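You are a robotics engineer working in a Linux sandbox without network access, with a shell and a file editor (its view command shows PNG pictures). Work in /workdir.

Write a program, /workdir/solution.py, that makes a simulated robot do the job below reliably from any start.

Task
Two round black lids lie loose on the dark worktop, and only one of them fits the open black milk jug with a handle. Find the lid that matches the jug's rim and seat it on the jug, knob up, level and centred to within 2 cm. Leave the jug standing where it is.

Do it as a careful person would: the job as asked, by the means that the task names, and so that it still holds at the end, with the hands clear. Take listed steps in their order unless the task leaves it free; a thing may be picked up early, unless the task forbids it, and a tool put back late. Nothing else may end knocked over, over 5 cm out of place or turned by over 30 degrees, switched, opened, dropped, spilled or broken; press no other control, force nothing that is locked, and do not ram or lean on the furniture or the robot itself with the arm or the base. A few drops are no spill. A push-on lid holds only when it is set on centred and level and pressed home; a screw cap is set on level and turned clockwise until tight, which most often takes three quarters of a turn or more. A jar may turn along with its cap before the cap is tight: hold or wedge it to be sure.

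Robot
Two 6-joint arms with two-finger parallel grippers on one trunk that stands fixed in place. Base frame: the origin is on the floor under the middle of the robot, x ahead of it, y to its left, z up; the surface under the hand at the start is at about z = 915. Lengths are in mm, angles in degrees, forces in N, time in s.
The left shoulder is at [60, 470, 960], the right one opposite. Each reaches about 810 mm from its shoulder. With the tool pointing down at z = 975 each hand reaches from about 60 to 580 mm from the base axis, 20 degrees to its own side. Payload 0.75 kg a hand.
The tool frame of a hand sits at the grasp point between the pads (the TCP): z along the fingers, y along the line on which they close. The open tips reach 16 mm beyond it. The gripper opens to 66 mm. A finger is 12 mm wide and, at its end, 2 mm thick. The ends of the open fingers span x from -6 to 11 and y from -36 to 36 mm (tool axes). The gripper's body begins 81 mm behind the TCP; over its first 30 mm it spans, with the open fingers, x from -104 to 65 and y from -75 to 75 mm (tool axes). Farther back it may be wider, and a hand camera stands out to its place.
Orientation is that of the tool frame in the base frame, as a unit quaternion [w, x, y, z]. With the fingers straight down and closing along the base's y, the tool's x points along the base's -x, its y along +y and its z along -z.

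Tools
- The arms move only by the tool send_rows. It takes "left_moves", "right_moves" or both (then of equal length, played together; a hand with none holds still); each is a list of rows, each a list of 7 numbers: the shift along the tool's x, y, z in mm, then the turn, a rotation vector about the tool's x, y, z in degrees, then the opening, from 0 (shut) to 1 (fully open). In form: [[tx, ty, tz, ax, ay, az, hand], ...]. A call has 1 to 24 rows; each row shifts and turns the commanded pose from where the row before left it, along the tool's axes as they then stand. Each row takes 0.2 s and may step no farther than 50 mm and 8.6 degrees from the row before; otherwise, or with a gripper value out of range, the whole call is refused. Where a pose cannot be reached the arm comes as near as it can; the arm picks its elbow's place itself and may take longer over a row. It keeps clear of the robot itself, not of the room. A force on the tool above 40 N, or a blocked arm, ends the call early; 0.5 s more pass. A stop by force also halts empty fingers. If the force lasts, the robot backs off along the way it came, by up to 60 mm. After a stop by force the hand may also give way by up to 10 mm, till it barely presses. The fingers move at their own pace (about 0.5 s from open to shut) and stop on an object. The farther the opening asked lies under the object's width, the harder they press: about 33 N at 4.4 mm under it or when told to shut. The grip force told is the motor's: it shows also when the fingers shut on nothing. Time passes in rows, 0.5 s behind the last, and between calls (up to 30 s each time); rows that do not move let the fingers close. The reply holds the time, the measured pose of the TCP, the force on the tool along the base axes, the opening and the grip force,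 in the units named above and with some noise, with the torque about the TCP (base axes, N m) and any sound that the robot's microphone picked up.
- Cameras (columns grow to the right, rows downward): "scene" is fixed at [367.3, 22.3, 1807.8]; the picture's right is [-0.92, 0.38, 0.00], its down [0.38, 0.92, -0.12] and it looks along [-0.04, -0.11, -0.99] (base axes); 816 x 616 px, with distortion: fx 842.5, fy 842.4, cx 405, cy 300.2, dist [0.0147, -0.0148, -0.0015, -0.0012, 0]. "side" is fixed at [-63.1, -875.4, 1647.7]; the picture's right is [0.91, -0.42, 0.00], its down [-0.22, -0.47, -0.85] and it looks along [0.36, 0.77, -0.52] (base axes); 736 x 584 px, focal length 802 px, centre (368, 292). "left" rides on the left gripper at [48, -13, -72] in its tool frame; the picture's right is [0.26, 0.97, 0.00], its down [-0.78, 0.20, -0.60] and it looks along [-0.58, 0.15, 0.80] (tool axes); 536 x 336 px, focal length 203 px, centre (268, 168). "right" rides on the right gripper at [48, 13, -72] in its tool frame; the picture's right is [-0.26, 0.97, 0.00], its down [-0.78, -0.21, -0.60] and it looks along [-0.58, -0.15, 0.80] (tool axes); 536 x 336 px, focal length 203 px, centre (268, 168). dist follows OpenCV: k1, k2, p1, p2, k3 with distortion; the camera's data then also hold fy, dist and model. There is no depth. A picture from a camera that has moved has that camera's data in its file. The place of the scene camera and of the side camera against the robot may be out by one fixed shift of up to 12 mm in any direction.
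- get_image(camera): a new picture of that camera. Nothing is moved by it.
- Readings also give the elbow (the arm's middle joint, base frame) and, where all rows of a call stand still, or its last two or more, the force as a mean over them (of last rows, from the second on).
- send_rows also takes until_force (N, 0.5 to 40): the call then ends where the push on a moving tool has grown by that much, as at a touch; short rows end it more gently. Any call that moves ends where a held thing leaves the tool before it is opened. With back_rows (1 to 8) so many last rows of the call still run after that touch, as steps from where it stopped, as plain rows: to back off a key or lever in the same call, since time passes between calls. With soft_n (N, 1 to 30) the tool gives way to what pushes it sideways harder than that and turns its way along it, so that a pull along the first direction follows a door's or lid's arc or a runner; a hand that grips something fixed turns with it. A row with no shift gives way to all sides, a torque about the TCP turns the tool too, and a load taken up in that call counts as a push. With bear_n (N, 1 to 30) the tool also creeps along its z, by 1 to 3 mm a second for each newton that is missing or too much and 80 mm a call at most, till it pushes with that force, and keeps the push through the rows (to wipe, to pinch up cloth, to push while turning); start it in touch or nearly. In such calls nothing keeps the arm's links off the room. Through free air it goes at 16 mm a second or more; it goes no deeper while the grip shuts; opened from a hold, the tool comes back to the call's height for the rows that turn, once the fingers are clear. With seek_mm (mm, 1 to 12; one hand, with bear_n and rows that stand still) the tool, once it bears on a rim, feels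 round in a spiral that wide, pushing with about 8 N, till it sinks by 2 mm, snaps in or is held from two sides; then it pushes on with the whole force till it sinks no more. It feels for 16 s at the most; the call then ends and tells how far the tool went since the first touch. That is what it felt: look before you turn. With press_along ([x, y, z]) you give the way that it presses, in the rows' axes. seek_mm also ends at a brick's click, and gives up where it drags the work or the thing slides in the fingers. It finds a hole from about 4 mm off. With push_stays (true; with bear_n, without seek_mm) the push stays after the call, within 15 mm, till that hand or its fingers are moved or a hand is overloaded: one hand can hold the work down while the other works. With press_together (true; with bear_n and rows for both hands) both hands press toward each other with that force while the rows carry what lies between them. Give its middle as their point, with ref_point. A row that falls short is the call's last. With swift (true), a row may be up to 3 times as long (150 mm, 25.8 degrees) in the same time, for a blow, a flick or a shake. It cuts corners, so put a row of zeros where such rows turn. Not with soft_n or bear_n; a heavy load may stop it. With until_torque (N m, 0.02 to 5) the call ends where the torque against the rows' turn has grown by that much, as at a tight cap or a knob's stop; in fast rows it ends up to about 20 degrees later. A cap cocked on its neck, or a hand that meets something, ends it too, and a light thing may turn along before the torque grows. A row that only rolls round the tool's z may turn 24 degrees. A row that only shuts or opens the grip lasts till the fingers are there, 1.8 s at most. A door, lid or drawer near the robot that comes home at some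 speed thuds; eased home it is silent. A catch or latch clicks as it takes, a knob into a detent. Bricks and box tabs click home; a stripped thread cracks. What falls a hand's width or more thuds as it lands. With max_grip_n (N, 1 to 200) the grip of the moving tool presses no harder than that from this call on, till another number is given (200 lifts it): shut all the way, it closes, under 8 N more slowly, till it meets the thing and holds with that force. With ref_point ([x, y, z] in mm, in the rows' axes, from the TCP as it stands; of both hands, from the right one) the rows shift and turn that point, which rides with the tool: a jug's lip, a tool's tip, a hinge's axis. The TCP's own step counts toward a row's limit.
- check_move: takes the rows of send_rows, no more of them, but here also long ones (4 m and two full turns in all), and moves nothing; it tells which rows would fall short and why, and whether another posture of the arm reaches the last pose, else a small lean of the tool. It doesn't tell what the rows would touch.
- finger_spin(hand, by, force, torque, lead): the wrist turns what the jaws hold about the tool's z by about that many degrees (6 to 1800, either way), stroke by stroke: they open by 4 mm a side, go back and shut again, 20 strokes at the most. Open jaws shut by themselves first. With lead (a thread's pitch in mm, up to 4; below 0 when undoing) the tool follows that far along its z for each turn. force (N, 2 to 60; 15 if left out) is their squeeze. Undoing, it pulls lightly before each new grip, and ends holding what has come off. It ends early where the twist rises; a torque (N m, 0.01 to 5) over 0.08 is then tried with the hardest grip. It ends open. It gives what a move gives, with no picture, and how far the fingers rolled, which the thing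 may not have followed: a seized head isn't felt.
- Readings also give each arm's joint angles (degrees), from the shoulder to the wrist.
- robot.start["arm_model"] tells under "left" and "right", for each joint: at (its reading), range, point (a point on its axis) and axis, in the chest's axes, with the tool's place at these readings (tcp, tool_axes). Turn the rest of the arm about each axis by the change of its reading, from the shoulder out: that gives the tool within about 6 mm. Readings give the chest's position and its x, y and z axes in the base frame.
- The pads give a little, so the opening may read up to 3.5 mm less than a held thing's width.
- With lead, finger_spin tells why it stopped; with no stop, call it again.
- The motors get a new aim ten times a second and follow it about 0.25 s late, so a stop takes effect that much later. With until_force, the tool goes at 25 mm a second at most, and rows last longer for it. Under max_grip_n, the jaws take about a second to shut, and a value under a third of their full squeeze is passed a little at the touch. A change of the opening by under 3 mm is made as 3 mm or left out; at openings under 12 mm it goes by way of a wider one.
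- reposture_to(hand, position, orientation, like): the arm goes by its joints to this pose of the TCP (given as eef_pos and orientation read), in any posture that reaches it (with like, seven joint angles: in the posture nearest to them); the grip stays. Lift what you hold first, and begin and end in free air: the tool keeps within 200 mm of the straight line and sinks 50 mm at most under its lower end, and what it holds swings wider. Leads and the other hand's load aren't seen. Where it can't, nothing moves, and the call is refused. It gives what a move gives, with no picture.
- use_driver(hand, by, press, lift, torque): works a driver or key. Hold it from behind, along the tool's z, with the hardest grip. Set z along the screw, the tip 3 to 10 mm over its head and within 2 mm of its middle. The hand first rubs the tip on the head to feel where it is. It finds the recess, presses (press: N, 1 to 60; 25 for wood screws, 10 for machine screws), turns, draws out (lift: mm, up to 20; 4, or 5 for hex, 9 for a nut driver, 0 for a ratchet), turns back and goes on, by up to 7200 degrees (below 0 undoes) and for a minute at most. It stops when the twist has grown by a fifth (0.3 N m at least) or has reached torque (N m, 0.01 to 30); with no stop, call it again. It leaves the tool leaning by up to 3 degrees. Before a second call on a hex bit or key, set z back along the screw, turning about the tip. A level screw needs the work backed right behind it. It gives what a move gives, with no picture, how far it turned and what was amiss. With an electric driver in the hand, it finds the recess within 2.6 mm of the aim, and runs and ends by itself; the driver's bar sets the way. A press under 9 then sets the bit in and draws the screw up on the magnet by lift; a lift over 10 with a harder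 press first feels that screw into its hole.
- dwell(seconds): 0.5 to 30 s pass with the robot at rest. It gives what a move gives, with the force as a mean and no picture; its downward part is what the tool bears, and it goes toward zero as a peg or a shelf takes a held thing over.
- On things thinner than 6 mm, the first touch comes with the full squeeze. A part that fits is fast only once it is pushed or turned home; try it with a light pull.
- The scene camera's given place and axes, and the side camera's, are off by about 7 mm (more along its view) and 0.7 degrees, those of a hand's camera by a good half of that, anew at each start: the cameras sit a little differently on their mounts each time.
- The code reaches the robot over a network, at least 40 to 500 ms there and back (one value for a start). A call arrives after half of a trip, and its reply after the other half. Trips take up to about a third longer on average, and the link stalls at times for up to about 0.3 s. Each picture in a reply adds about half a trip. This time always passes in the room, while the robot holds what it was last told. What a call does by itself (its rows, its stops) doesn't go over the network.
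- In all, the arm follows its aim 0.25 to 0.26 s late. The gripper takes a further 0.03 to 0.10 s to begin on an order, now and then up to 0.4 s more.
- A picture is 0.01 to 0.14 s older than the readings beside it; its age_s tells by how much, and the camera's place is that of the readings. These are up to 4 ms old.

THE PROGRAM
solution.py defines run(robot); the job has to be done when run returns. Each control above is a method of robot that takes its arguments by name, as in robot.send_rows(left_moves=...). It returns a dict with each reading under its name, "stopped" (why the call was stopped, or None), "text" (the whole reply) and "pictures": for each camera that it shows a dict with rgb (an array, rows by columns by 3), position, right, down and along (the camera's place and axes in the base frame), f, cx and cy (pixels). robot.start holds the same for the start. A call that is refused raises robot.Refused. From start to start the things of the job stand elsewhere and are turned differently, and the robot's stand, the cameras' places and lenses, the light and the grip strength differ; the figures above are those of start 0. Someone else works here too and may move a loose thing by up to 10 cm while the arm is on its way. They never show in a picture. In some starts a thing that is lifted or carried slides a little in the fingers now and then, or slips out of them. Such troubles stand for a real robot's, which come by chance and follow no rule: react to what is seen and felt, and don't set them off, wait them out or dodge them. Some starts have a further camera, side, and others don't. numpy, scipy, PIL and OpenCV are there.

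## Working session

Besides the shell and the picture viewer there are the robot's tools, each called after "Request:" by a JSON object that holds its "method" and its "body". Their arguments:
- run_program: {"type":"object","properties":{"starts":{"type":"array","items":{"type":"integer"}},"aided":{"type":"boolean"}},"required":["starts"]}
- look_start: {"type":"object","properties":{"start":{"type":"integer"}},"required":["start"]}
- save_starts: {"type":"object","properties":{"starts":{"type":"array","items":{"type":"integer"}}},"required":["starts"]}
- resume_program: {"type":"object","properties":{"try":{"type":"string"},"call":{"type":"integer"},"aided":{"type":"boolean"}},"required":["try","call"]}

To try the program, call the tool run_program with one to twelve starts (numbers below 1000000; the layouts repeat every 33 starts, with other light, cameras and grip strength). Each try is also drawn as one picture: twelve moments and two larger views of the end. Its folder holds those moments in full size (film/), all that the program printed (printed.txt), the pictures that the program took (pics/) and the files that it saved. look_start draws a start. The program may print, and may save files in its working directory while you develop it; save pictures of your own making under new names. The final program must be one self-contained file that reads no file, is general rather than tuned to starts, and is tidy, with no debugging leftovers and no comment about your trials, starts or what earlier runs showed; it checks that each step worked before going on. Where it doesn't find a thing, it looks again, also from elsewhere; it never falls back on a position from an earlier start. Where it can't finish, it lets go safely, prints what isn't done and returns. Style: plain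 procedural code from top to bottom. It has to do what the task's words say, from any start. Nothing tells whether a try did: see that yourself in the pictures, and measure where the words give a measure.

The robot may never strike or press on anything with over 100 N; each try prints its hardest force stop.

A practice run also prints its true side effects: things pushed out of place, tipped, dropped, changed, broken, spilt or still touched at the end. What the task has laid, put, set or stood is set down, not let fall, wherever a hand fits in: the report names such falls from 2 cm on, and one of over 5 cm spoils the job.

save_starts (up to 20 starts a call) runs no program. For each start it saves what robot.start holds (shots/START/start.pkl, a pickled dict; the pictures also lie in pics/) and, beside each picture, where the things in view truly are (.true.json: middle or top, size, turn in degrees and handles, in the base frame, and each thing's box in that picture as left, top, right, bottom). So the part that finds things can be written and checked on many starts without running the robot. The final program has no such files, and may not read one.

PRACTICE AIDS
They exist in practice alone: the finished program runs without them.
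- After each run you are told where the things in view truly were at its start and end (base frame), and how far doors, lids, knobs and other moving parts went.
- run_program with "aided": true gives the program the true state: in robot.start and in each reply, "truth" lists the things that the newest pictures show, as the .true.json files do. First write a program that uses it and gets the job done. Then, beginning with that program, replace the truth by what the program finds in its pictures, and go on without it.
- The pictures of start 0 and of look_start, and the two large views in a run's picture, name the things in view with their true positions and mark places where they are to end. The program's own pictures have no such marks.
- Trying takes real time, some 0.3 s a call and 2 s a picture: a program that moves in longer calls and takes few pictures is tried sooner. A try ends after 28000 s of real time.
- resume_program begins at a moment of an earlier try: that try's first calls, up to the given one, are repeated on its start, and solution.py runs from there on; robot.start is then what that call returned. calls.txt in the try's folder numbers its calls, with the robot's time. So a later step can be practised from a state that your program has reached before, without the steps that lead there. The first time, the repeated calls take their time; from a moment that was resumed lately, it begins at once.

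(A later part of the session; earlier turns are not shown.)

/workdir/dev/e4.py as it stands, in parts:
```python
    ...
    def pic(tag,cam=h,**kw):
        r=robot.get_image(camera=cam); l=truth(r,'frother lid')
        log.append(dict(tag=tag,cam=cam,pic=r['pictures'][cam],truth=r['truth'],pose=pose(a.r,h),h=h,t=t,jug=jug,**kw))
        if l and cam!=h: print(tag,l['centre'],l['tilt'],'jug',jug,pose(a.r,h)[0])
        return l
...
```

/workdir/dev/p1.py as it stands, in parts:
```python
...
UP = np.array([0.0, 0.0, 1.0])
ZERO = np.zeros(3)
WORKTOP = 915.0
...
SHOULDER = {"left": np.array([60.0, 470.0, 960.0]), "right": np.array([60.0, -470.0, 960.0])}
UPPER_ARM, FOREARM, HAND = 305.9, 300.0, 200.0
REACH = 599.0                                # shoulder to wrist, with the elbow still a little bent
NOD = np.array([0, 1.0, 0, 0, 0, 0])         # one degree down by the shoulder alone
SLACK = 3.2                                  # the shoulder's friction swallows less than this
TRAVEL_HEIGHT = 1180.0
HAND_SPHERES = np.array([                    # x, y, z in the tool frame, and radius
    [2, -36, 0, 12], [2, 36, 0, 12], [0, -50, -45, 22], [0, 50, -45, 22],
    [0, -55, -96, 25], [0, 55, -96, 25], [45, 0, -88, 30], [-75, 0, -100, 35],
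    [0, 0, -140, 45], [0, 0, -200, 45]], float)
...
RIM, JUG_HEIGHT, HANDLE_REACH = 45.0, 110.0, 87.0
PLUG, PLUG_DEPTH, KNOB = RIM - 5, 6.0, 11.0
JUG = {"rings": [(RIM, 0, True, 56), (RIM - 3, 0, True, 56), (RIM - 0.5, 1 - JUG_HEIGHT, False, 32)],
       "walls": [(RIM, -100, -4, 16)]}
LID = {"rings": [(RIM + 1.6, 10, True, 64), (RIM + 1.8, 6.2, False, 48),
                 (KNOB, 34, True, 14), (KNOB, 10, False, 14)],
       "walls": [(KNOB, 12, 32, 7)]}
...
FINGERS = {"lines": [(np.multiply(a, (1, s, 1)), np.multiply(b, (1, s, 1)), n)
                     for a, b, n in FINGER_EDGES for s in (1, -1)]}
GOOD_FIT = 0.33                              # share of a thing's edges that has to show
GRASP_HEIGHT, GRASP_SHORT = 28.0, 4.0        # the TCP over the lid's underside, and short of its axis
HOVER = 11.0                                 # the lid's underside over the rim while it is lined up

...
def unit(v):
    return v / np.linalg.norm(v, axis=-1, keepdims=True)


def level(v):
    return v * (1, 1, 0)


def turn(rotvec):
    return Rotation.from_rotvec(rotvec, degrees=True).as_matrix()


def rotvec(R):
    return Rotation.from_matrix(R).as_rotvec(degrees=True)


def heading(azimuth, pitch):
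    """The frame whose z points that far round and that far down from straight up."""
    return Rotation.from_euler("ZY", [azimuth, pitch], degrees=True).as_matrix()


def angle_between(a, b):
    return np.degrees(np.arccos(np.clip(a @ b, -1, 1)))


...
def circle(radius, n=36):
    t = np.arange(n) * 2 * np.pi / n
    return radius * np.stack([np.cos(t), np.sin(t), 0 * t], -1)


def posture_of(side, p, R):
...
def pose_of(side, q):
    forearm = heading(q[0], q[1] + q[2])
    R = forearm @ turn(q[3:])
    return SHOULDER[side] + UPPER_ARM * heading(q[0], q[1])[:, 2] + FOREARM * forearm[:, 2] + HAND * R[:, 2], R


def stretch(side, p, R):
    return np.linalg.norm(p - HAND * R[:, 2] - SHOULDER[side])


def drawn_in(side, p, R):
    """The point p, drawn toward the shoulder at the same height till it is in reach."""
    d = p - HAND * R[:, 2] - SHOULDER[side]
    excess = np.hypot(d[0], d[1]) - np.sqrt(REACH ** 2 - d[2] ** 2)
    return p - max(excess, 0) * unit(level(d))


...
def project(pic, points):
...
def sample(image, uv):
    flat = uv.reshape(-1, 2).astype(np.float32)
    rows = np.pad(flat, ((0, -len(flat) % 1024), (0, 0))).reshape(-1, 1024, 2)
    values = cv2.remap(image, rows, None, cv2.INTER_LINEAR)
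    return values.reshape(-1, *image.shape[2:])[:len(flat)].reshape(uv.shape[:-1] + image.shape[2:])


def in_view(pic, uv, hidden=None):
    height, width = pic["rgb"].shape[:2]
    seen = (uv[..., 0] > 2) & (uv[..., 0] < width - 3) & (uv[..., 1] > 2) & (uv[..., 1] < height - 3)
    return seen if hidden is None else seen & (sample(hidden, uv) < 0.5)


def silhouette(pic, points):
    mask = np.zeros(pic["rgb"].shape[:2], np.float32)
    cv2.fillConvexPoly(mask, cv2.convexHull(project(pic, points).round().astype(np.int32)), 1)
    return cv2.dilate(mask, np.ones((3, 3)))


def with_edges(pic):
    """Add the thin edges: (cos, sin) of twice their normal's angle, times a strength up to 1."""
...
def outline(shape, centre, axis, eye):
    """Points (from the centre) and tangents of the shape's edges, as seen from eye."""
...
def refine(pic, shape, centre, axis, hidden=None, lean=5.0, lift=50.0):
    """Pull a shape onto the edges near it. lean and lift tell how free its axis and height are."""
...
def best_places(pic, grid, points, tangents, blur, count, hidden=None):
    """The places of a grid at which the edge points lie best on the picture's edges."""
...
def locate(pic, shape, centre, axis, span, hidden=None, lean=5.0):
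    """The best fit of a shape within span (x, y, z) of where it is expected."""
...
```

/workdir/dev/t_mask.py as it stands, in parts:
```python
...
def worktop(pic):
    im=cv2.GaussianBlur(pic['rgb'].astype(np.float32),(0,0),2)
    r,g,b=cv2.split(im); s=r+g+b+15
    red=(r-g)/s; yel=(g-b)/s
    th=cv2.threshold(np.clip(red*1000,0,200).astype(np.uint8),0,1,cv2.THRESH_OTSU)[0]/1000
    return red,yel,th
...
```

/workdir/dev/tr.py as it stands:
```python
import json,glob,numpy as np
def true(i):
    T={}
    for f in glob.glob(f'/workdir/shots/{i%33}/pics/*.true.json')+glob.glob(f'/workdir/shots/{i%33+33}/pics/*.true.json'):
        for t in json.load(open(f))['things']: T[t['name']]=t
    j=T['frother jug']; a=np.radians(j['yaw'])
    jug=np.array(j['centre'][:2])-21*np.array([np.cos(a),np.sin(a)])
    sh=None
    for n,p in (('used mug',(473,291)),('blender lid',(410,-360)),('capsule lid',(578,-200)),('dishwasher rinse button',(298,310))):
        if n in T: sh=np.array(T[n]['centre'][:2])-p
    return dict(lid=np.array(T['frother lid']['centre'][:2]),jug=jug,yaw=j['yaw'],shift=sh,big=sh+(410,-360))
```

```bash
cd /workdir; cat > dev/t_s3.py <<'E'
import sys; sys.path.insert(0,'dev')
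from t_surv import *
def draw(pic,fits,k=2):
    im=cv2.resize((255*(pic['rgb'][:,:,::-1]/255.)**.6).astype(np.uint8),None,fx=k,fy=k,interpolation=cv2.INTER_CUBIC)
    for shape,f,col in fits:
        rel,_=outline(shape,f['centre'],f['axis'],pic['position'])
        for u,v in (project(pic,f['centre']+rel)+.5)*k-.5:
            if abs(u)<5000 and abs(v)<5000: cv2.circle(im,(int(u*16),int(v*16)),16,col,-1,cv2.LINE_AA,4)
    return im
if __name__=='__main__':
  R={r[0]:r for r in pickle.load(open('/tmp/surv.pkl','rb'))}
  ims=[]
  for i,name in((0,'jug'),(13,'jug'),(43,'jug'),(40,'lid'),(9,'lid'),(75,'lid')):
    s=pickle.load(open(f'shots/{i}/start.pkl','rb')); pic=with_edges(s['pictures']['scene']); t=true(i)
    sh,z=(JUG,1025) if name=='jug' else (LID,915)
    c=max([f for f in R[i][2 if name=='jug' else 1] if np.linalg.norm(f['c'][:2]-t[name])<30],key=lambda f:f['s'])
    f=refine(pic,sh,c['c'],UP,lean=.3,lift=15.); g=locate(pic,sh,c['c'],UP,(12,12,12),lean=.3); print(i,c['s'],f['score'],g['score'],g['centre'],t[name])
    u,v=project(pic,c['c'])*3; M=np.array([[1,0,250-u],[0,1,250-v]])
    ims.append(cv2.warpAffine(draw(pic,[(sh,f,(0,255,0))],3),M,(500,500)))
  cv2.imwrite('/tmp/a.png',np.vstack([np.hstack(ims[:3]),np.hstack(ims[3:])]))
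E
python3 dev/t_s3.py
```

```text
0 0.2642436486471392 0.2711040284452477 0.5878035587450716 [505.92632764 -36.4716288  992.46937283] [500.26645496 -34.81757699]
13 0.3388603320781233 0.47990495469505046 0.47859664932720586 [422.80278187  60.58400818 992.84669923] [432.80901002  54.87169545]
43 0.43712332039059526 0.4371940245694662 0.4381648259963634 [ 537.64851959  125.31993108 1007.48363203] [509.46488595 111.05115494]
40 0.3125720602068285 0.31258232548029097 0.31426807627864356 [ 437.07148994 -141.19202102  923.95543635] [ 436. -136.]
9 0.39558502945923274 0.39532910779456815 0.40976218386338453 [ 327.31062763 -149.83945483  893.37212187] [ 326. -147.]
75 0.4333562613588361 0.43410356457315835 0.4348441111486548 [ 331.27971363 -135.38579357  922.31648738] [ 326. -147.]
```

View /tmp/a.png

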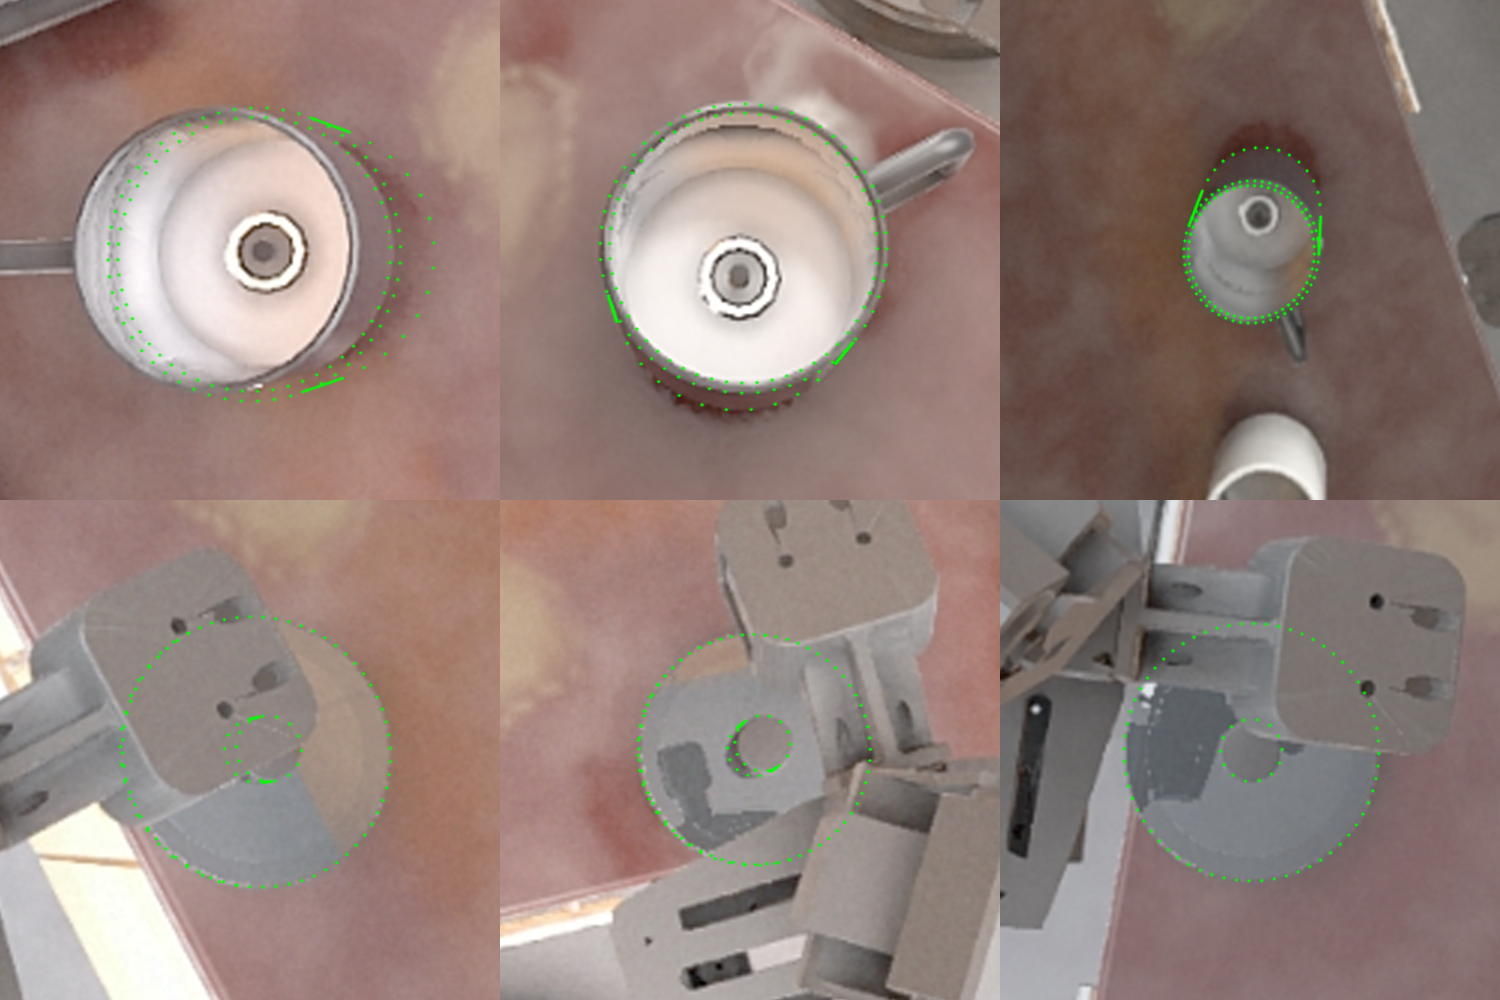

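```bash
cd /workdir; cat > dev/p2.py <<'E'
# ---------------------------------------------------------------- moving an arm

def take_up_arm(robot, side):
    """An arm's state. Its camera's true place is found from the open fingers in its picture."""
    arm = {"robot": robot, "side": side, "grip": 1.0, "bias": 0.5 * NOD}
    read(arm, robot.start)
    p, R = arm["aim"] = arm["pose"]
    pic = with_edges(robot.start["pictures"][side])
    pic.update({key: R.T @ pic[key] for key in ("right", "down", "along")}, position=R.T @ (pic["position"] - p))
    fingers = locate(pic, FINGERS, ZERO, UP, (11, 11, 11), lean=0.01)
    arm["mount_error"] = fingers["centre"] if fingers["score"] > GOOD_FIT else ZERO
    return arm


def read(arm, reply):
    w, x, y, z = reply[arm["side"] + "_orientation"]
    arm["pose"] = np.array(reply[arm["side"] + "_eef_pos"]), Rotation.from_quat([x, y, z, w]).as_matrix()
    arm["gap"] = reply[arm["side"] + "_finger_gap"]


def send(arm, rows):
    for first in range(0, len(rows), 24):
        reply = arm["robot"].send_rows(**{arm["side"] + "_moves": rows[first:first + 24]})
        read(arm, reply)
        if reply["stopped"]:
            arm["aim"] = arm["pose"]
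            raise RuntimeError(f"the {arm['side']} arm was stopped: {reply['stopped']}")


def move(arm, poses, step=30.0):
    """Through the poses, the wrist going in straight lines, and to rest."""
    rows = []
    for p, R in poses:
        p0, R0 = arm["aim"]
        wrist_shift, spin = p - p0 - HAND * (R[:, 2] - R0[:, 2]), rotvec(R0.T @ R)
        n = int((np.linalg.norm(wrist_shift) + HAND * np.radians(np.linalg.norm(spin))) / step) + 1
        for k in range(n):
            before, after = R0 @ turn(spin * k / n), R0 @ turn(spin * (k + 1) / n)
            shift = before.T @ (wrist_shift / n + HAND * (after[:, 2] - before[:, 2]))
            rows.append([*shift.tolist(), *(spin / n).tolist(), arm["grip"]])
        arm["aim"] = p, R
    send(arm, rows + [[0, 0, 0, 0, 0, 0, arm["grip"]]])


def set_grip(arm, opening):
    arm["grip"] = opening
    send(arm, [[0, 0, 0, 0, 0, 0, opening]] * 2)


def nodded(side, pose, degrees):
    return pose_of(side, posture_of(side, *pose) + degrees * NOD)


def nod(arm, degrees, step=12.0):
    """Lower the hand (or raise it, below 0) by the shoulder alone; friction holds the other joints."""
    move(arm, [nodded(arm["side"], arm["aim"], degrees)], step)


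def degrees_per_mm(side, point):
    return np.degrees(1 / np.linalg.norm(level(point - SHOULDER[side])))


def settle(arm, p, R, tolerance, tip=ZERO):
    """Bring tip (tool frame) to where the pose puts it, correcting the soft joints by their readings.

    The shoulder always arrives from above, so that its friction acts the same way each time.
    """
    side = arm["side"]
    goal = posture_of(side, p, R)
    aim = goal + arm["bias"] - 0.2 * NOD
    error = goal - posture_of(side, *arm["pose"])
    for _ in range(12):
        pose = pose_of(side, aim)
        if error[1] < -0.25:
            move(arm, [nodded(side, arm["aim"], -SLACK), nodded(side, pose, -SLACK), pose], 18.0)
        else:
            move(arm, [pose], 18.0)
        now = posture_of(side, *arm["pose"])
        arm["bias"], error = aim - now, goal - now
        reached, reached_R = pose_of(side, now + error * NOD)
        miss = np.linalg.norm(level(reached + reached_R @ tip - p - R @ tip))
        if miss < tolerance and abs(arm["pose"][0][2] - p[2]) < 1.5 + tolerance:
            return
        aim = aim + 0.8 * error


def travel(arm, p, R):
    """Up and across, to travelling height over p."""
    side = arm["side"]
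    poses = []
    if arm["aim"][0][2] < TRAVEL_HEIGHT - 40:
        nod(arm, -SLACK - 2)
        p0, R0 = arm["aim"]
        poses.append((drawn_in(side, level(p0) + TRAVEL_HEIGHT * UP, R0), R0))
    move(arm, poses + [(drawn_in(side, level(p) + TRAVEL_HEIGHT * UP, R), R)])


def park(arm):
    """Back near the shoulder, out of the scene camera's view of the worktop."""
    travel(arm, np.array([180.0, 0.85 * SHOULDER[arm["side"]][1], 0]), heading(0, 180))


def stand_off(arm, p, R, back, rise, tolerance):
    """Settle that far behind and over the pose."""
    point = p - back * unit(level(R[:, 2])) + rise * UP
    settle(arm, drawn_in(arm["side"], point, R), R, tolerance)


def hand_picture(arm):
    pic = with_edges(arm["robot"].get_image(camera=arm["side"])["pictures"][arm["side"]])
    return dict(pic, position=pic["position"] - arm["pose"][1] @ arm["mount_error"])


# ---------------------------------------------------------------- surveying the worktop

def with_worktop(pic):
    """Add the mask of the bare worktop, which is redder than what stands on it."""
    r, g, b = cv2.split(cv2.GaussianBlur(pic["rgb"].astype(np.float32), (0, 0), 2))
    redness = np.clip(1000 * (r - g) / (r + g + b + 15), 0, 200).astype(np.uint8)
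    redder = cv2.threshold(redness, 0, 1, cv2.THRESH_OTSU)[1]
    return dict(pic, worktop=(redder * (g - b < 0.55 * (r - g))).astype(np.float32))


def candidates(pic, shape, height, doubted):
    """Places on the worktop where the shape may stand, each with a merit."""
    radius, ring_height = shape["rings"][0][:2]
    grid = np.stack(np.meshgrid(np.arange(220, 820, 3.0), np.arange(-540, 540, 3.0), height, indexing="ij"), -1)
    points, tangents = outline(shape, ZERO, UP, np.array([1e-3, 0, 1e3]))
    brightness = pic["rgb"].mean(2).astype(np.float32)
    found = []
    for place in best_places(pic, grid, points[::3], tangents[::3], 1.5, 16):
        fit = refine(pic, shape, place, UP, lean=0.3, lift=15.0)
        top, eye = fit["centre"] + ring_height * UP, pic["position"]
        inner = project(pic, top + np.vstack([circle(0.5 * radius), circle(0.8 * radius)]))
        outer = project(pic, top + np.vstack([circle(radius + 9), circle(radius + 25)]))
        inner, outer = inner[in_view(pic, inner)], outer[in_view(pic, outer)]
        bare = outer[sample(pic["worktop"], outer) > 0.5] if len(outer) else outer
        if len(inner) < 15 or len(bare) < 15 or sample(pic["worktop"], inner).mean() > 0.6:
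            continue
        paleness = np.median(sample(brightness, inner)) / np.median(sample(brightness, bare))
        centre = eye + (top - eye) * (height + ring_height - eye[2]) / (top[2] - eye[2]) - ring_height * UP
        merit = fit["score"] - 0.15 * sum(np.linalg.norm(centre - place) < 25 for place in doubted)
        if shape is LID:
            merit -= 0.4 * np.clip(paleness - 1.3, 0, 1)      # the lid is black,
        else:
            merit -= 0.4 * np.clip(1.3 - paleness, 0, 0.3)    # the open jug is bright inside
        if merit > GOOD_FIT:
            found.append((merit, centre))
    return found


def best_pair(jugs, lids):
    """The likeliest jug and lid that are not one and the same thing; None for what is missing."""
    pairs = [(a + b, jug, lid) for a, jug in jugs for b, lid in lids if np.linalg.norm(level(jug - lid)) > 2 * RIM - 10]
    pairs = pairs or [(a, jug, None) for a, jug in jugs] or [(0, None, None)]
    return max(pairs, key=lambda pair: pair[0])[1:]


def survey(robot, arms, doubted):
    """Find the jug and the lid as wide as its rim: from the scene camera, else from the hands."""
    pic = scene = with_worktop(with_edges(robot.get_image(camera="scene")["pictures"]["scene"]))
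    jugs, lids = [], []
    for arm in (None, *arms.values()):
        if arm:
            travel(arm, np.array([300.0, 0.3 * SHOULDER[arm["side"]][1], 0]), heading(0, 180))
            pic = with_worktop(hand_picture(arm))
            park(arm)
        jugs = jugs or candidates(pic, JUG, WORKTOP + JUG_HEIGHT, doubted)
        lids += candidates(pic, LID, WORKTOP, doubted)
        jug, lid = best_pair(jugs, lids)
        if lid is not None:
            break
    if jug is None:
        raise RuntimeError("the jug is not to be seen")
    return {"pic": scene, "jug": jug, "lid": lid}


def map_obstacles(world):
    """Add, for each pixel of the scene, the distance to the worktop's edge and to other large things."""
    pic = world["pic"]
    patches, count = ndimage.label(ndimage.binary_opening(pic["worktop"] > 0, iterations=3))
    largest = patches == 1 + np.argmax(np.bincount(patches.ravel())[1:])
    top = np.zeros(largest.shape, np.uint8)
    cv2.fillConvexPoly(top, cv2.convexHull(cv2.findNonZero(largest.astype(np.uint8))), 1)
    known = silhouette(pic, world["jug"] + np.vstack([circle(RIM + 6), circle(RIM + 6) - JUG_HEIGHT * UP]))
    known += silhouette(pic, world["lid"] + circle(RIM + 8))
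    covered = ndimage.binary_closing((top > 0) & (pic["worktop"] == 0), iterations=3) & (known == 0)
    pixel = (pic["position"][2] - WORKTOP) / pic["f"]
    things, count = ndimage.label(ndimage.binary_opening(covered, iterations=int(10 / pixel)))
    large = np.isin(things, things[ndimage.distance_transform_edt(ndimage.binary_fill_holes(things)) * pixel > 33])
    large &= things > 0
    world["to_thing"] = (ndimage.distance_transform_edt(~large) - ndimage.distance_transform_edt(large)).astype(np.float32)
    world["to_edge"] = ndimage.distance_transform_edt(np.pad(top, 1))[1:-1, 1:-1].astype(np.float32)


def clearance(world, name, points):
    """A distance map's value at the points, in mm."""
    pic = world["pic"]
    return sample(world[name], project(pic, points)) * ((points - pic["position"]) @ pic["along"]) / pic["f"]


# ---------------------------------------------------------------- choosing how to go about it

def grasp_point(lid, R):
    return lid + GRASP_HEIGHT * UP - GRASP_SHORT * unit(level(R[:, 2]))


def best_approach(world, side, lid, tilt, stand_offs):
    """(cost, orientation) of the best way for a hand at that tilt to hold a lid at a place."""
    toward = lid - SHOULDER[side]
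    best = np.inf, None
    for swing in range(-40, 41, 8):
        R = heading(np.degrees(np.arctan2(toward[1], toward[0])) + swing, 180 - tilt)
        p = grasp_point(lid, R)
        if stretch(side, p, R) > REACH:
            continue
        path = np.array([p - back * unit(level(R[:, 2])) + rise * UP for back, rise in stand_offs])
        centres, radii = path[:, None] + HAND_SPHERES[:, :3] @ R.T, HAND_SPHERES[:, 3]
        off = centres - world["jug"]
        to_jug = np.hypot(np.maximum(np.linalg.norm(level(off), axis=-1) - HANDLE_REACH, 0), np.maximum(off[..., 2], 0))
        at_jug = np.linalg.norm(level(lid - world["jug"])) < RIM
        cost = 0 if at_jug else 3 * (np.clip(1 - (to_jug - radii) / 20, 0, 3) ** 2).max(0).sum()
        low = in_view(world["pic"], project(world["pic"], centres)) & (centres[..., 2] - radii < WORKTOP + 250)
        crowding = np.clip(1 - (clearance(world, "to_thing", centres) - radii) / 40, 0, 2)
        cost += 0.25 * ((low * crowding) ** 2).max(0).sum()
        wrist_bend = angle_between(turn(posture_of(side, p, R)[3:])[:, 2], UP)
        cost += 2 * max(1 - wrist_bend / 16, 0) + (swing / 45) ** 2
        cost += 1.5 * max(1 - (REACH - stretch(side, p, R)) / 14, 0) ** 2
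        if cost < best[0]:
            best = cost, R
    return best


def best_carry(world, source, target, target_stand_offs):
    """The best hand, tilt and orientations for taking the lid from source to target."""
    plans = []
    for side in SHOULDER:
        for tilt in (55, 58, 61):
            pick_cost, pick_R = best_approach(world, side, source, tilt, LID_LOOKS)
            put_cost, put_R = best_approach(world, side, target, tilt, target_stand_offs)
            plans.append({"cost": pick_cost + put_cost + (tilt - 55) / 4, "side": side,
                          "pick_R": pick_R, "put_R": put_R, "target": target})
    return min(plans, key=lambda plan: plan["cost"])


def make_plan(world):
    """Straight to the jug, or first to a free spot on the worktop from which a hand can get it there."""
    seat = world["jug"] - PLUG_DEPTH * UP
    best = dict(best_carry(world, world["lid"], seat, JUG_LOOKS), relay=False)
    if best["cost"] > RELAY_COST:
        spots = np.stack(np.meshgrid(np.arange(300, 660, 25.0), np.arange(-250, 250, 25.0), WORKTOP), -1).reshape(-1, 3)
        free = ((clearance(world, "to_edge", spots) > RIM + 20) & (clearance(world, "to_thing", spots) > RIM + 25)
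                & (np.linalg.norm(level(spots - world["jug"]), axis=-1) > HANDLE_REACH + RIM + 20))
        for spot in spots[free]:
            cost = RELAY_COST + best_carry(world, spot, seat, JUG_LOOKS)["cost"]
            if cost < best["cost"]:
                first = best_carry(world, world["lid"], spot, [(0, 0), (0, 100)])
                if cost + first["cost"] < best["cost"]:
                    best = dict(first, cost=cost + first["cost"], relay=True)
    if best["cost"] == np.inf:
        raise RuntimeError("no hand reaches both the lid and the jug")
    return best


E
python3 - <<'E'
s=open('/workdir/dev/p1.py').read()
s=s.replace("""HOVER = 11.0 ""","""LID_LOOKS = [(75, 60), (30, 22), (0, 8)]     # (behind, over) the grasp, on the way in
JUG_LOOKS = [(35, 45), (0, 0)]
RELAY_COST = 3.0
HOVER = 11.0 """)
open('/workdir/dev/p1.py','w').write(s)
E
cat > dev/t_plan.py <<'E'
import sys,os,pickle,time; sys.path.insert(0,'dev')
exec(open('dev/p1.py').read()+open('dev/p2.py').read())
from tr import true
from multiprocessing import Pool
class Rb: pass
def job(i):
    s=pickle.load(open(f'shots/{i}/start.pkl','rb')); pic=with_worktop(with_edges(s['pictures']['scene']))
    J,L=candidates(pic,JUG,1025.,[]),candidates(pic,LID,915.,[])
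    jug,lid=best_pair(J,L); t=true(i)
    r=Rb(); r.start=s
    m=[take_up_arm(r,h)['mount_error'] for h in SHOULDER]
    return i,J,L,jug,lid,m
if __name__=='__main__':
    with Pool(2) as p: R=p.map(job,sorted(map(int,os.listdir('shots'))))
    pickle.dump(R,open('/tmp/surv.pkl','wb'))
    for i,J,L,jug,lid,m in R:
        t=true(i)
        e=[None if a is None else round(np.linalg.norm(a[:2]-t[n])) for a,n in((jug,'jug'),(lid,'lid'))]
        def sp(C,n): 
            g=[a for a,c in C if np.linalg.norm(c[:2]-t[n])<30]; b=[a for a,c in C if np.linalg.norm(c[:2]-t[n])>=50]
            return round(max(g+[0]),2),round(max(b+[0]),2)
        a,b=sp(J,'jug'),sp(L,'lid')
        if None in e or max(e)>26 or a[0]-a[1]<.1 or b[0]-b[1]<.1 or min(a[0],b[0])<.42: print(i,e,a,b)
    M=np.array([r[5] for r in R]); print(M.mean(0),M.std(0),(M==0).all(-1).sum())
E
OMP_NUM_THREADS=1 python3 dev/t_plan.py
```

```text
4 [6, 8] (np.float64(0.53), 0) (np.float64(0.5), np.float64(0.41))
5 [13, 16] (np.float64(0.49), 0) (np.float64(0.59), np.float64(0.51))
9 [1, 0] (np.float64(0.53), 0) (np.float64(0.4), 0)
10 [20, 20] (np.float64(0.46), np.float64(0.39)) (np.float64(0.67), np.float64(0.41))
13 [10, 11] (np.float64(0.35), 0) (np.float64(0.61), 0)
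22 [10, 12] (np.float64(0.37), 0) (np.float64(0.41), 0)
27 [17, 18] (np.float64(0.43), np.float64(0.34)) (np.float64(0.6), 0)
40 [8, None] (np.float64(0.58), 0) (0, 0)
43 [27, 26] (np.float64(0.44), np.float64(0.45)) (np.float64(0.6), 0)
51 [18, 16] (np.float64(0.43), np.float64(0.36)) (np.float64(0.59), np.float64(0.46))
70 [21, 23] (np.float64(0.49), 0) (np.float64(0.51), np.float64(0.48))
72 [9, 9] (np.float64(0.48), np.float64(0.41)) (np.float64(0.67), 0)
77 [19, 21] (np.float64(0.46), 0) (np.float64(0.58), np.float64(0.51))
[[ 0.21749566  0.0431796  -0.21560917]
 [-0.21818958  0.13204072  0.33131208]] [[3.38143499 2.33404277 4.30876039]
 [3.32699604 2.36130449 4.11899727]] 0
```

```bash
cd /workdir; cat > dev/t_pale.py <<'E'
import sys,os,pickle,time; sys.path.insert(0,'dev')
exec(open('dev/p1.py').read()+open('dev/p2.py').read())
from tr import true
R=pickle.load(open('/tmp/surv.pkl','rb'))
A={}
for i,J,L,jug,lid,m in R:
    s=pickle.load(open(f'shots/{i}/start.pkl','rb')); pic=with_worktop(s['pictures']['scene']); t=true(i); br=pic['rgb'].mean(2).astype(np.float32)
    for nm,C,h,r in(('lid',L,10,46.6),('jug',J,0,45)):
      for a,c in C:
        top=c+h*UP
        inner=project(pic,top+np.vstack([circle(k*r) for k in(.4,.65,.9)])); outer=project(pic,top+np.vstack([circle(r+9),circle(r+25)]))
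        inner,outer=inner[in_view(pic,inner)],outer[in_view(pic,outer)]; bare=outer[sample(pic['worktop'],outer)>.5]
        v=sample(br,inner)/np.median(sample(br,bare))
        kind='lid' if np.linalg.norm(c[:2]-t['lid'])<45 else 'jug' if np.linalg.norm(c[:2]-t['jug'])<70 else 'other'
        A.setdefault((nm,kind),[]).append([np.median(v),np.percentile(v,75),np.percentile(v,85),v.mean(),a])
for k,v in A.items(): print(k,len(v)); print(np.percentile(v,[0,5,50,95,100],axis=0).round(2))
E
python3 dev/t_pale.py
```

```text
('lid', 'lid') 79
[[0.89 1.07 1.09 0.92 0.4 ]
 [1.02 1.1  1.11 1.04 0.5 ]
 [1.11 1.17 1.21 1.11 0.61]
 [1.19 1.36 2.09 1.32 0.67]
 [1.26 2.54 2.65 1.55 0.68]]
('jug', 'jug') 81
[[0.95 1.31 1.62 1.04 0.35]
 [1.16 1.49 1.73 1.29 0.43]
 [2.02 2.45 2.61 1.97 0.5 ]
 [2.42 2.79 2.98 2.41 0.59]
 [2.82 3.07 3.29 2.73 0.66]]
('lid', 'jug') 12
[[1.01 1.39 1.64 1.11 0.33]
 [1.03 1.43 1.66 1.12 0.34]
 [1.33 1.69 1.84 1.38 0.43]
 [1.69 2.35 2.7  1.84 0.47]
 [1.7  2.52 2.77 1.87 0.48]]
('lid', 'other') 7
[[1.15 1.34 1.53 1.26 0.36]
 [1.15 1.37 1.55 1.28 0.37]
 [1.51 2.69 2.8  1.87 0.49]
 [2.17 3.72 3.83 2.2  0.51]
 [2.39 3.78 3.93 2.22 0.51]]
('jug', 'lid') 9
[[1.05 1.11 1.12 1.06 0.34]
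 [1.05 1.11 1.13 1.07 0.34]
 [1.11 1.16 1.18 1.11 0.37]
 [1.13 1.18 1.21 1.21 0.43]
 [1.14 1.19 1.23 1.22 0.45]]
('jug', 'other') 8
[[1.31 1.38 1.45 1.4  0.34]
 [1.34 1.52 1.64 1.46 0.34]
 [1.74 2.24 2.72 1.79 0.35]
 [2.49 3.29 3.56 2.39 0.4 ]
 [2.63 3.39 3.57 2.4  0.41]]
```

```bash
cd /workdir; python3 - <<'E'
s=open('dev/p2.py').read()
a=s.index("    found = []\n"); b=s.index("def best_pair")
s=s[:a]+'''    eye, found = pic["position"], []
    for place in best_places(pic, grid, points[::3], tangents[::3], 1.5, 16):
        inner = project(pic, place + ring_height * UP + np.vstack([circle(k * radius) for k in (0.4, 0.65, 0.9)]))
        outer = project(pic, place + ring_height * UP + np.vstack([circle(radius + 9), circle(radius + 25)]))
        bare = in_view(pic, outer) & (sample(pic["worktop"], outer) > 0.5)
        seen = in_view(pic, inner)
        if seen.sum() < 30 or bare.sum() < 15 or sample(pic["worktop"], inner)[seen].mean() > 0.6:
            continue
        fit = max((refine(pic, shape, place + along * unit(place - eye), UP, lean=0.3, lift=15.0)
                   for along in (-15, 0, 15, 30)), key=lambda fit: fit["score"])
        centre = eye + (fit["centre"] - eye) * (height - eye[2]) / (fit["centre"][2] - eye[2])
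        merit = fit["score"] - 0.15 * sum(np.linalg.norm(centre - doubt) < 25 for doubt in doubted)
        paleness = sample(brightness, inner)[seen].mean() / np.median(sample(brightness, outer)[bare])
        if shape is LID:
            merit -= 0.3 * np.clip(paleness - 1.35, 0, 1)        # the lid is black,
        else:
            merit -= 0.4 * np.clip(1.35 - paleness, 0, 0.25)     # the open jug is bright inside
        if fit["score"] > GOOD_FIT:
            found.append((merit, centre))
    return found


'''+s[b:]
open('dev/p2.py','w').write(s)
E
OMP_NUM_THREADS=1 python3 dev/t_plan.py
```

```text
9 [1, 1] (np.float64(0.54), 0) (np.float64(0.41), np.float64(0.19))
10 [20, 20] (np.float64(0.46), np.float64(0.4)) (np.float64(0.67), np.float64(0.42))
13 [10, 11] (np.float64(0.35), 0) (np.float64(0.61), np.float64(0.28))
17 [5, 8] (np.float64(0.48), np.float64(0.38)) (np.float64(0.6), np.float64(0.42))
22 [10, 12] (np.float64(0.37), 0) (np.float64(0.41), 0)
24 [204, 3] (np.float64(0.48), np.float64(0.5)) (np.float64(0.54), np.float64(0.4))
27 [17, 18] (np.float64(0.45), np.float64(0.38)) (np.float64(0.6), np.float64(0.39))
39 [3, 4] (np.float64(0.5), np.float64(0.4)) (np.float64(0.6), np.float64(0.39))
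40 [8, 483] (np.float64(0.58), 0) (0, np.float64(0.36))
43 [28, 26] (np.float64(0.44), np.float64(0.44)) (np.float64(0.6), np.float64(0.28))
51 [18, 16] (np.float64(0.43), np.float64(0.4)) (np.float64(0.59), np.float64(0.46))
70 [21, 23] (np.float64(0.51), np.float64(0.4)) (np.float64(0.44), np.float64(0.48))
72 [10, 9] (np.float64(0.49), np.float64(0.41)) (np.float64(0.67), np.float64(0.32))
[[ 0.21749566  0.0431796  -0.21560917]
 [-0.21818958  0.13204072  0.33131208]] [[3.38143499 2.33404277 4.30876039]
 [3.32699604 2.36130449 4.11899727]] 0
```

```bash
cd /workdir; python3 - <<'E'
s=open('dev/p2.py').read()
s=s.replace('''        fit = max((refine(pic, shape, place + along * unit(place - eye), UP, lean=0.3, lift=15.0)
                   for along in (-15, 0, 15, 30)), key=lambda fit: fit["score"])
''','''        fit = locate(pic, shape, place, UP, (14, 14, 28), lean=0.3)
''')
s=s.replace('''        paleness = sample''','''        merit -= 0.004 * max(abs(fit["centre"][2] - height) - 25, 0)
        DBG.append((shape is LID, centre, fit["score"], fit["centre"][2]-height, np.percentile(sample(brightness, project(pic, fit["centre"] + ring_height * UP + circle(radius - 1))),[25,50,75]) / np.median(sample(brightness, outer)[bare]), sample(brightness, inner)[seen].mean() / np.median(sample(brightness, outer)[bare])))
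        paleness = sample''')
open('/tmp/p2.py','w').write('DBG=[]\n'+s)
t=open('dev/t_plan.py').read().replace("dev/p2.py","/tmp/p2.py").replace("    m=[take_up_arm(r,h)['mount_error'] for h in SHOULDER]","    m=list(DBG); DBG.clear()").replace("    M=np.array([r[5] for r in R]); print(M.mean(0),M.std(0),(M==0).all(-1).sum())","""    A={}
    for i,J,L,jug,lid,m in R:
        t=true(i)
        for isl,c,s,dz,rim,pale in m:
            kind='lid' if np.linalg.norm(c[:2]-t['lid'])<(32 if isl else 60) else 'jug' if np.linalg.norm(c[:2]-t['jug'])<(70 if isl else 32) else 'other'
            if s>.36: A.setdefault(('LID' if isl else 'JUG',kind),[]).append([s,dz,*rim,pale])
    np.set_printoptions(suppress=True)
    for k,v in A.items(): print(k,len(v)); print(np.percentile(v,[0,5,50,95,100],axis=0).round(2))""")
open('/tmp/t_plan.py','w').write(t)
E
time OMP_NUM_THREADS=1 python3 /tmp/t_plan.py
```

```text
5 [13, 16] (np.float64(0.53), np.float64(0.45)) (np.float64(0.59), np.float64(0.4))
9 [1, 0] (np.float64(0.53), np.float64(0.13)) (np.float64(0.41), np.float64(0.2))
15 [5, 3] (np.float64(0.52), np.float64(0.25)) (np.float64(0.57), np.float64(0.55))
22 [11, 12] (np.float64(0.37), np.float64(0.02)) (np.float64(0.41), np.float64(0.07))
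40 [7, 481] (np.float64(0.58), np.float64(0.18)) (0, np.float64(0.3))
43 [28, 26] (np.float64(0.44), np.float64(0.43)) (np.float64(0.6), np.float64(0.19))
70 [21, 23] (np.float64(0.5), np.float64(0.36)) (np.float64(0.44), np.float64(0.48))
('JUG', 'jug') 132
[[  0.37 -39.64   0.55   0.8    1.01   1.04]
 [  0.44 -29.17   0.85   0.98   1.18   1.29]
 [  0.52 -11.91   1.07   1.33   1.64   1.83]
 [  0.6    2.24   1.25   1.71   2.13   2.36]
 [  0.66   9.4    1.4    1.87   2.53   2.7 ]]
('LID', 'lid') 79
[[  0.41 -22.59   0.79   0.88   0.99   0.92]
 [  0.5  -11.33   0.85   0.95   1.08   1.04]
 [  0.61   3.9    0.95   1.05   1.23   1.11]
 [  0.67  17.15   1.02   1.17   1.51   1.32]
 [  0.68  20.71   1.07   1.23   2.29   1.57]]
('LID', 'jug') 148
[[   0.36 -142.7     0.46    0.68    1.02    1.03]
 [   0.4  -124.16    0.57    0.86    1.31    1.17]
 [   0.49   16.99    0.99    1.46    2.11    1.96]
 [   0.58   43.18    1.79    2.07    2.65    2.43]
 [   0.73   72.13    1.96    2.38    2.78    2.62]]
('JUG', 'other') 61
[[   0.36 -176.35    0.      0.      1.62    1.35]
 [   0.38 -161.2     0.      0.44    2.36    1.6 ]
 [   0.5  -121.95    1.79    2.86    3.13    1.96]
 [   0.6   -23.98    3.27    3.85    4.47    2.76]
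 [   0.66   -6.41    3.97    4.35    4.99    3.15]]
('LID', 'other') 103
[[   0.36 -175.22    0.      0.      0.17    1.3 ]
 [   0.37 -145.36    0.      1.28    1.98    1.52]
 [   0.42 -101.73    1.68    2.4     2.87    1.94]
 [   0.55  -33.72    3.34    3.54    4.04    2.55]
 [   0.59   17.84    3.83    4.11    4.64    3.15]]
('JUG', 'lid') 21
[[  0.37 -62.27   0.85   0.95   1.02   1.06]
 [  0.38 -60.46   0.89   0.97   1.08   1.06]
 [  0.41 -43.13   0.95   1.04   1.18   1.11]
 [  0.51 -20.94   1.     1.15   1.31   1.22]
 [  0.54  -6.31   1.02   1.19   1.31   1.24]]
real	2m4.555s
user	3m36.579s
sys	0m21.247s
```

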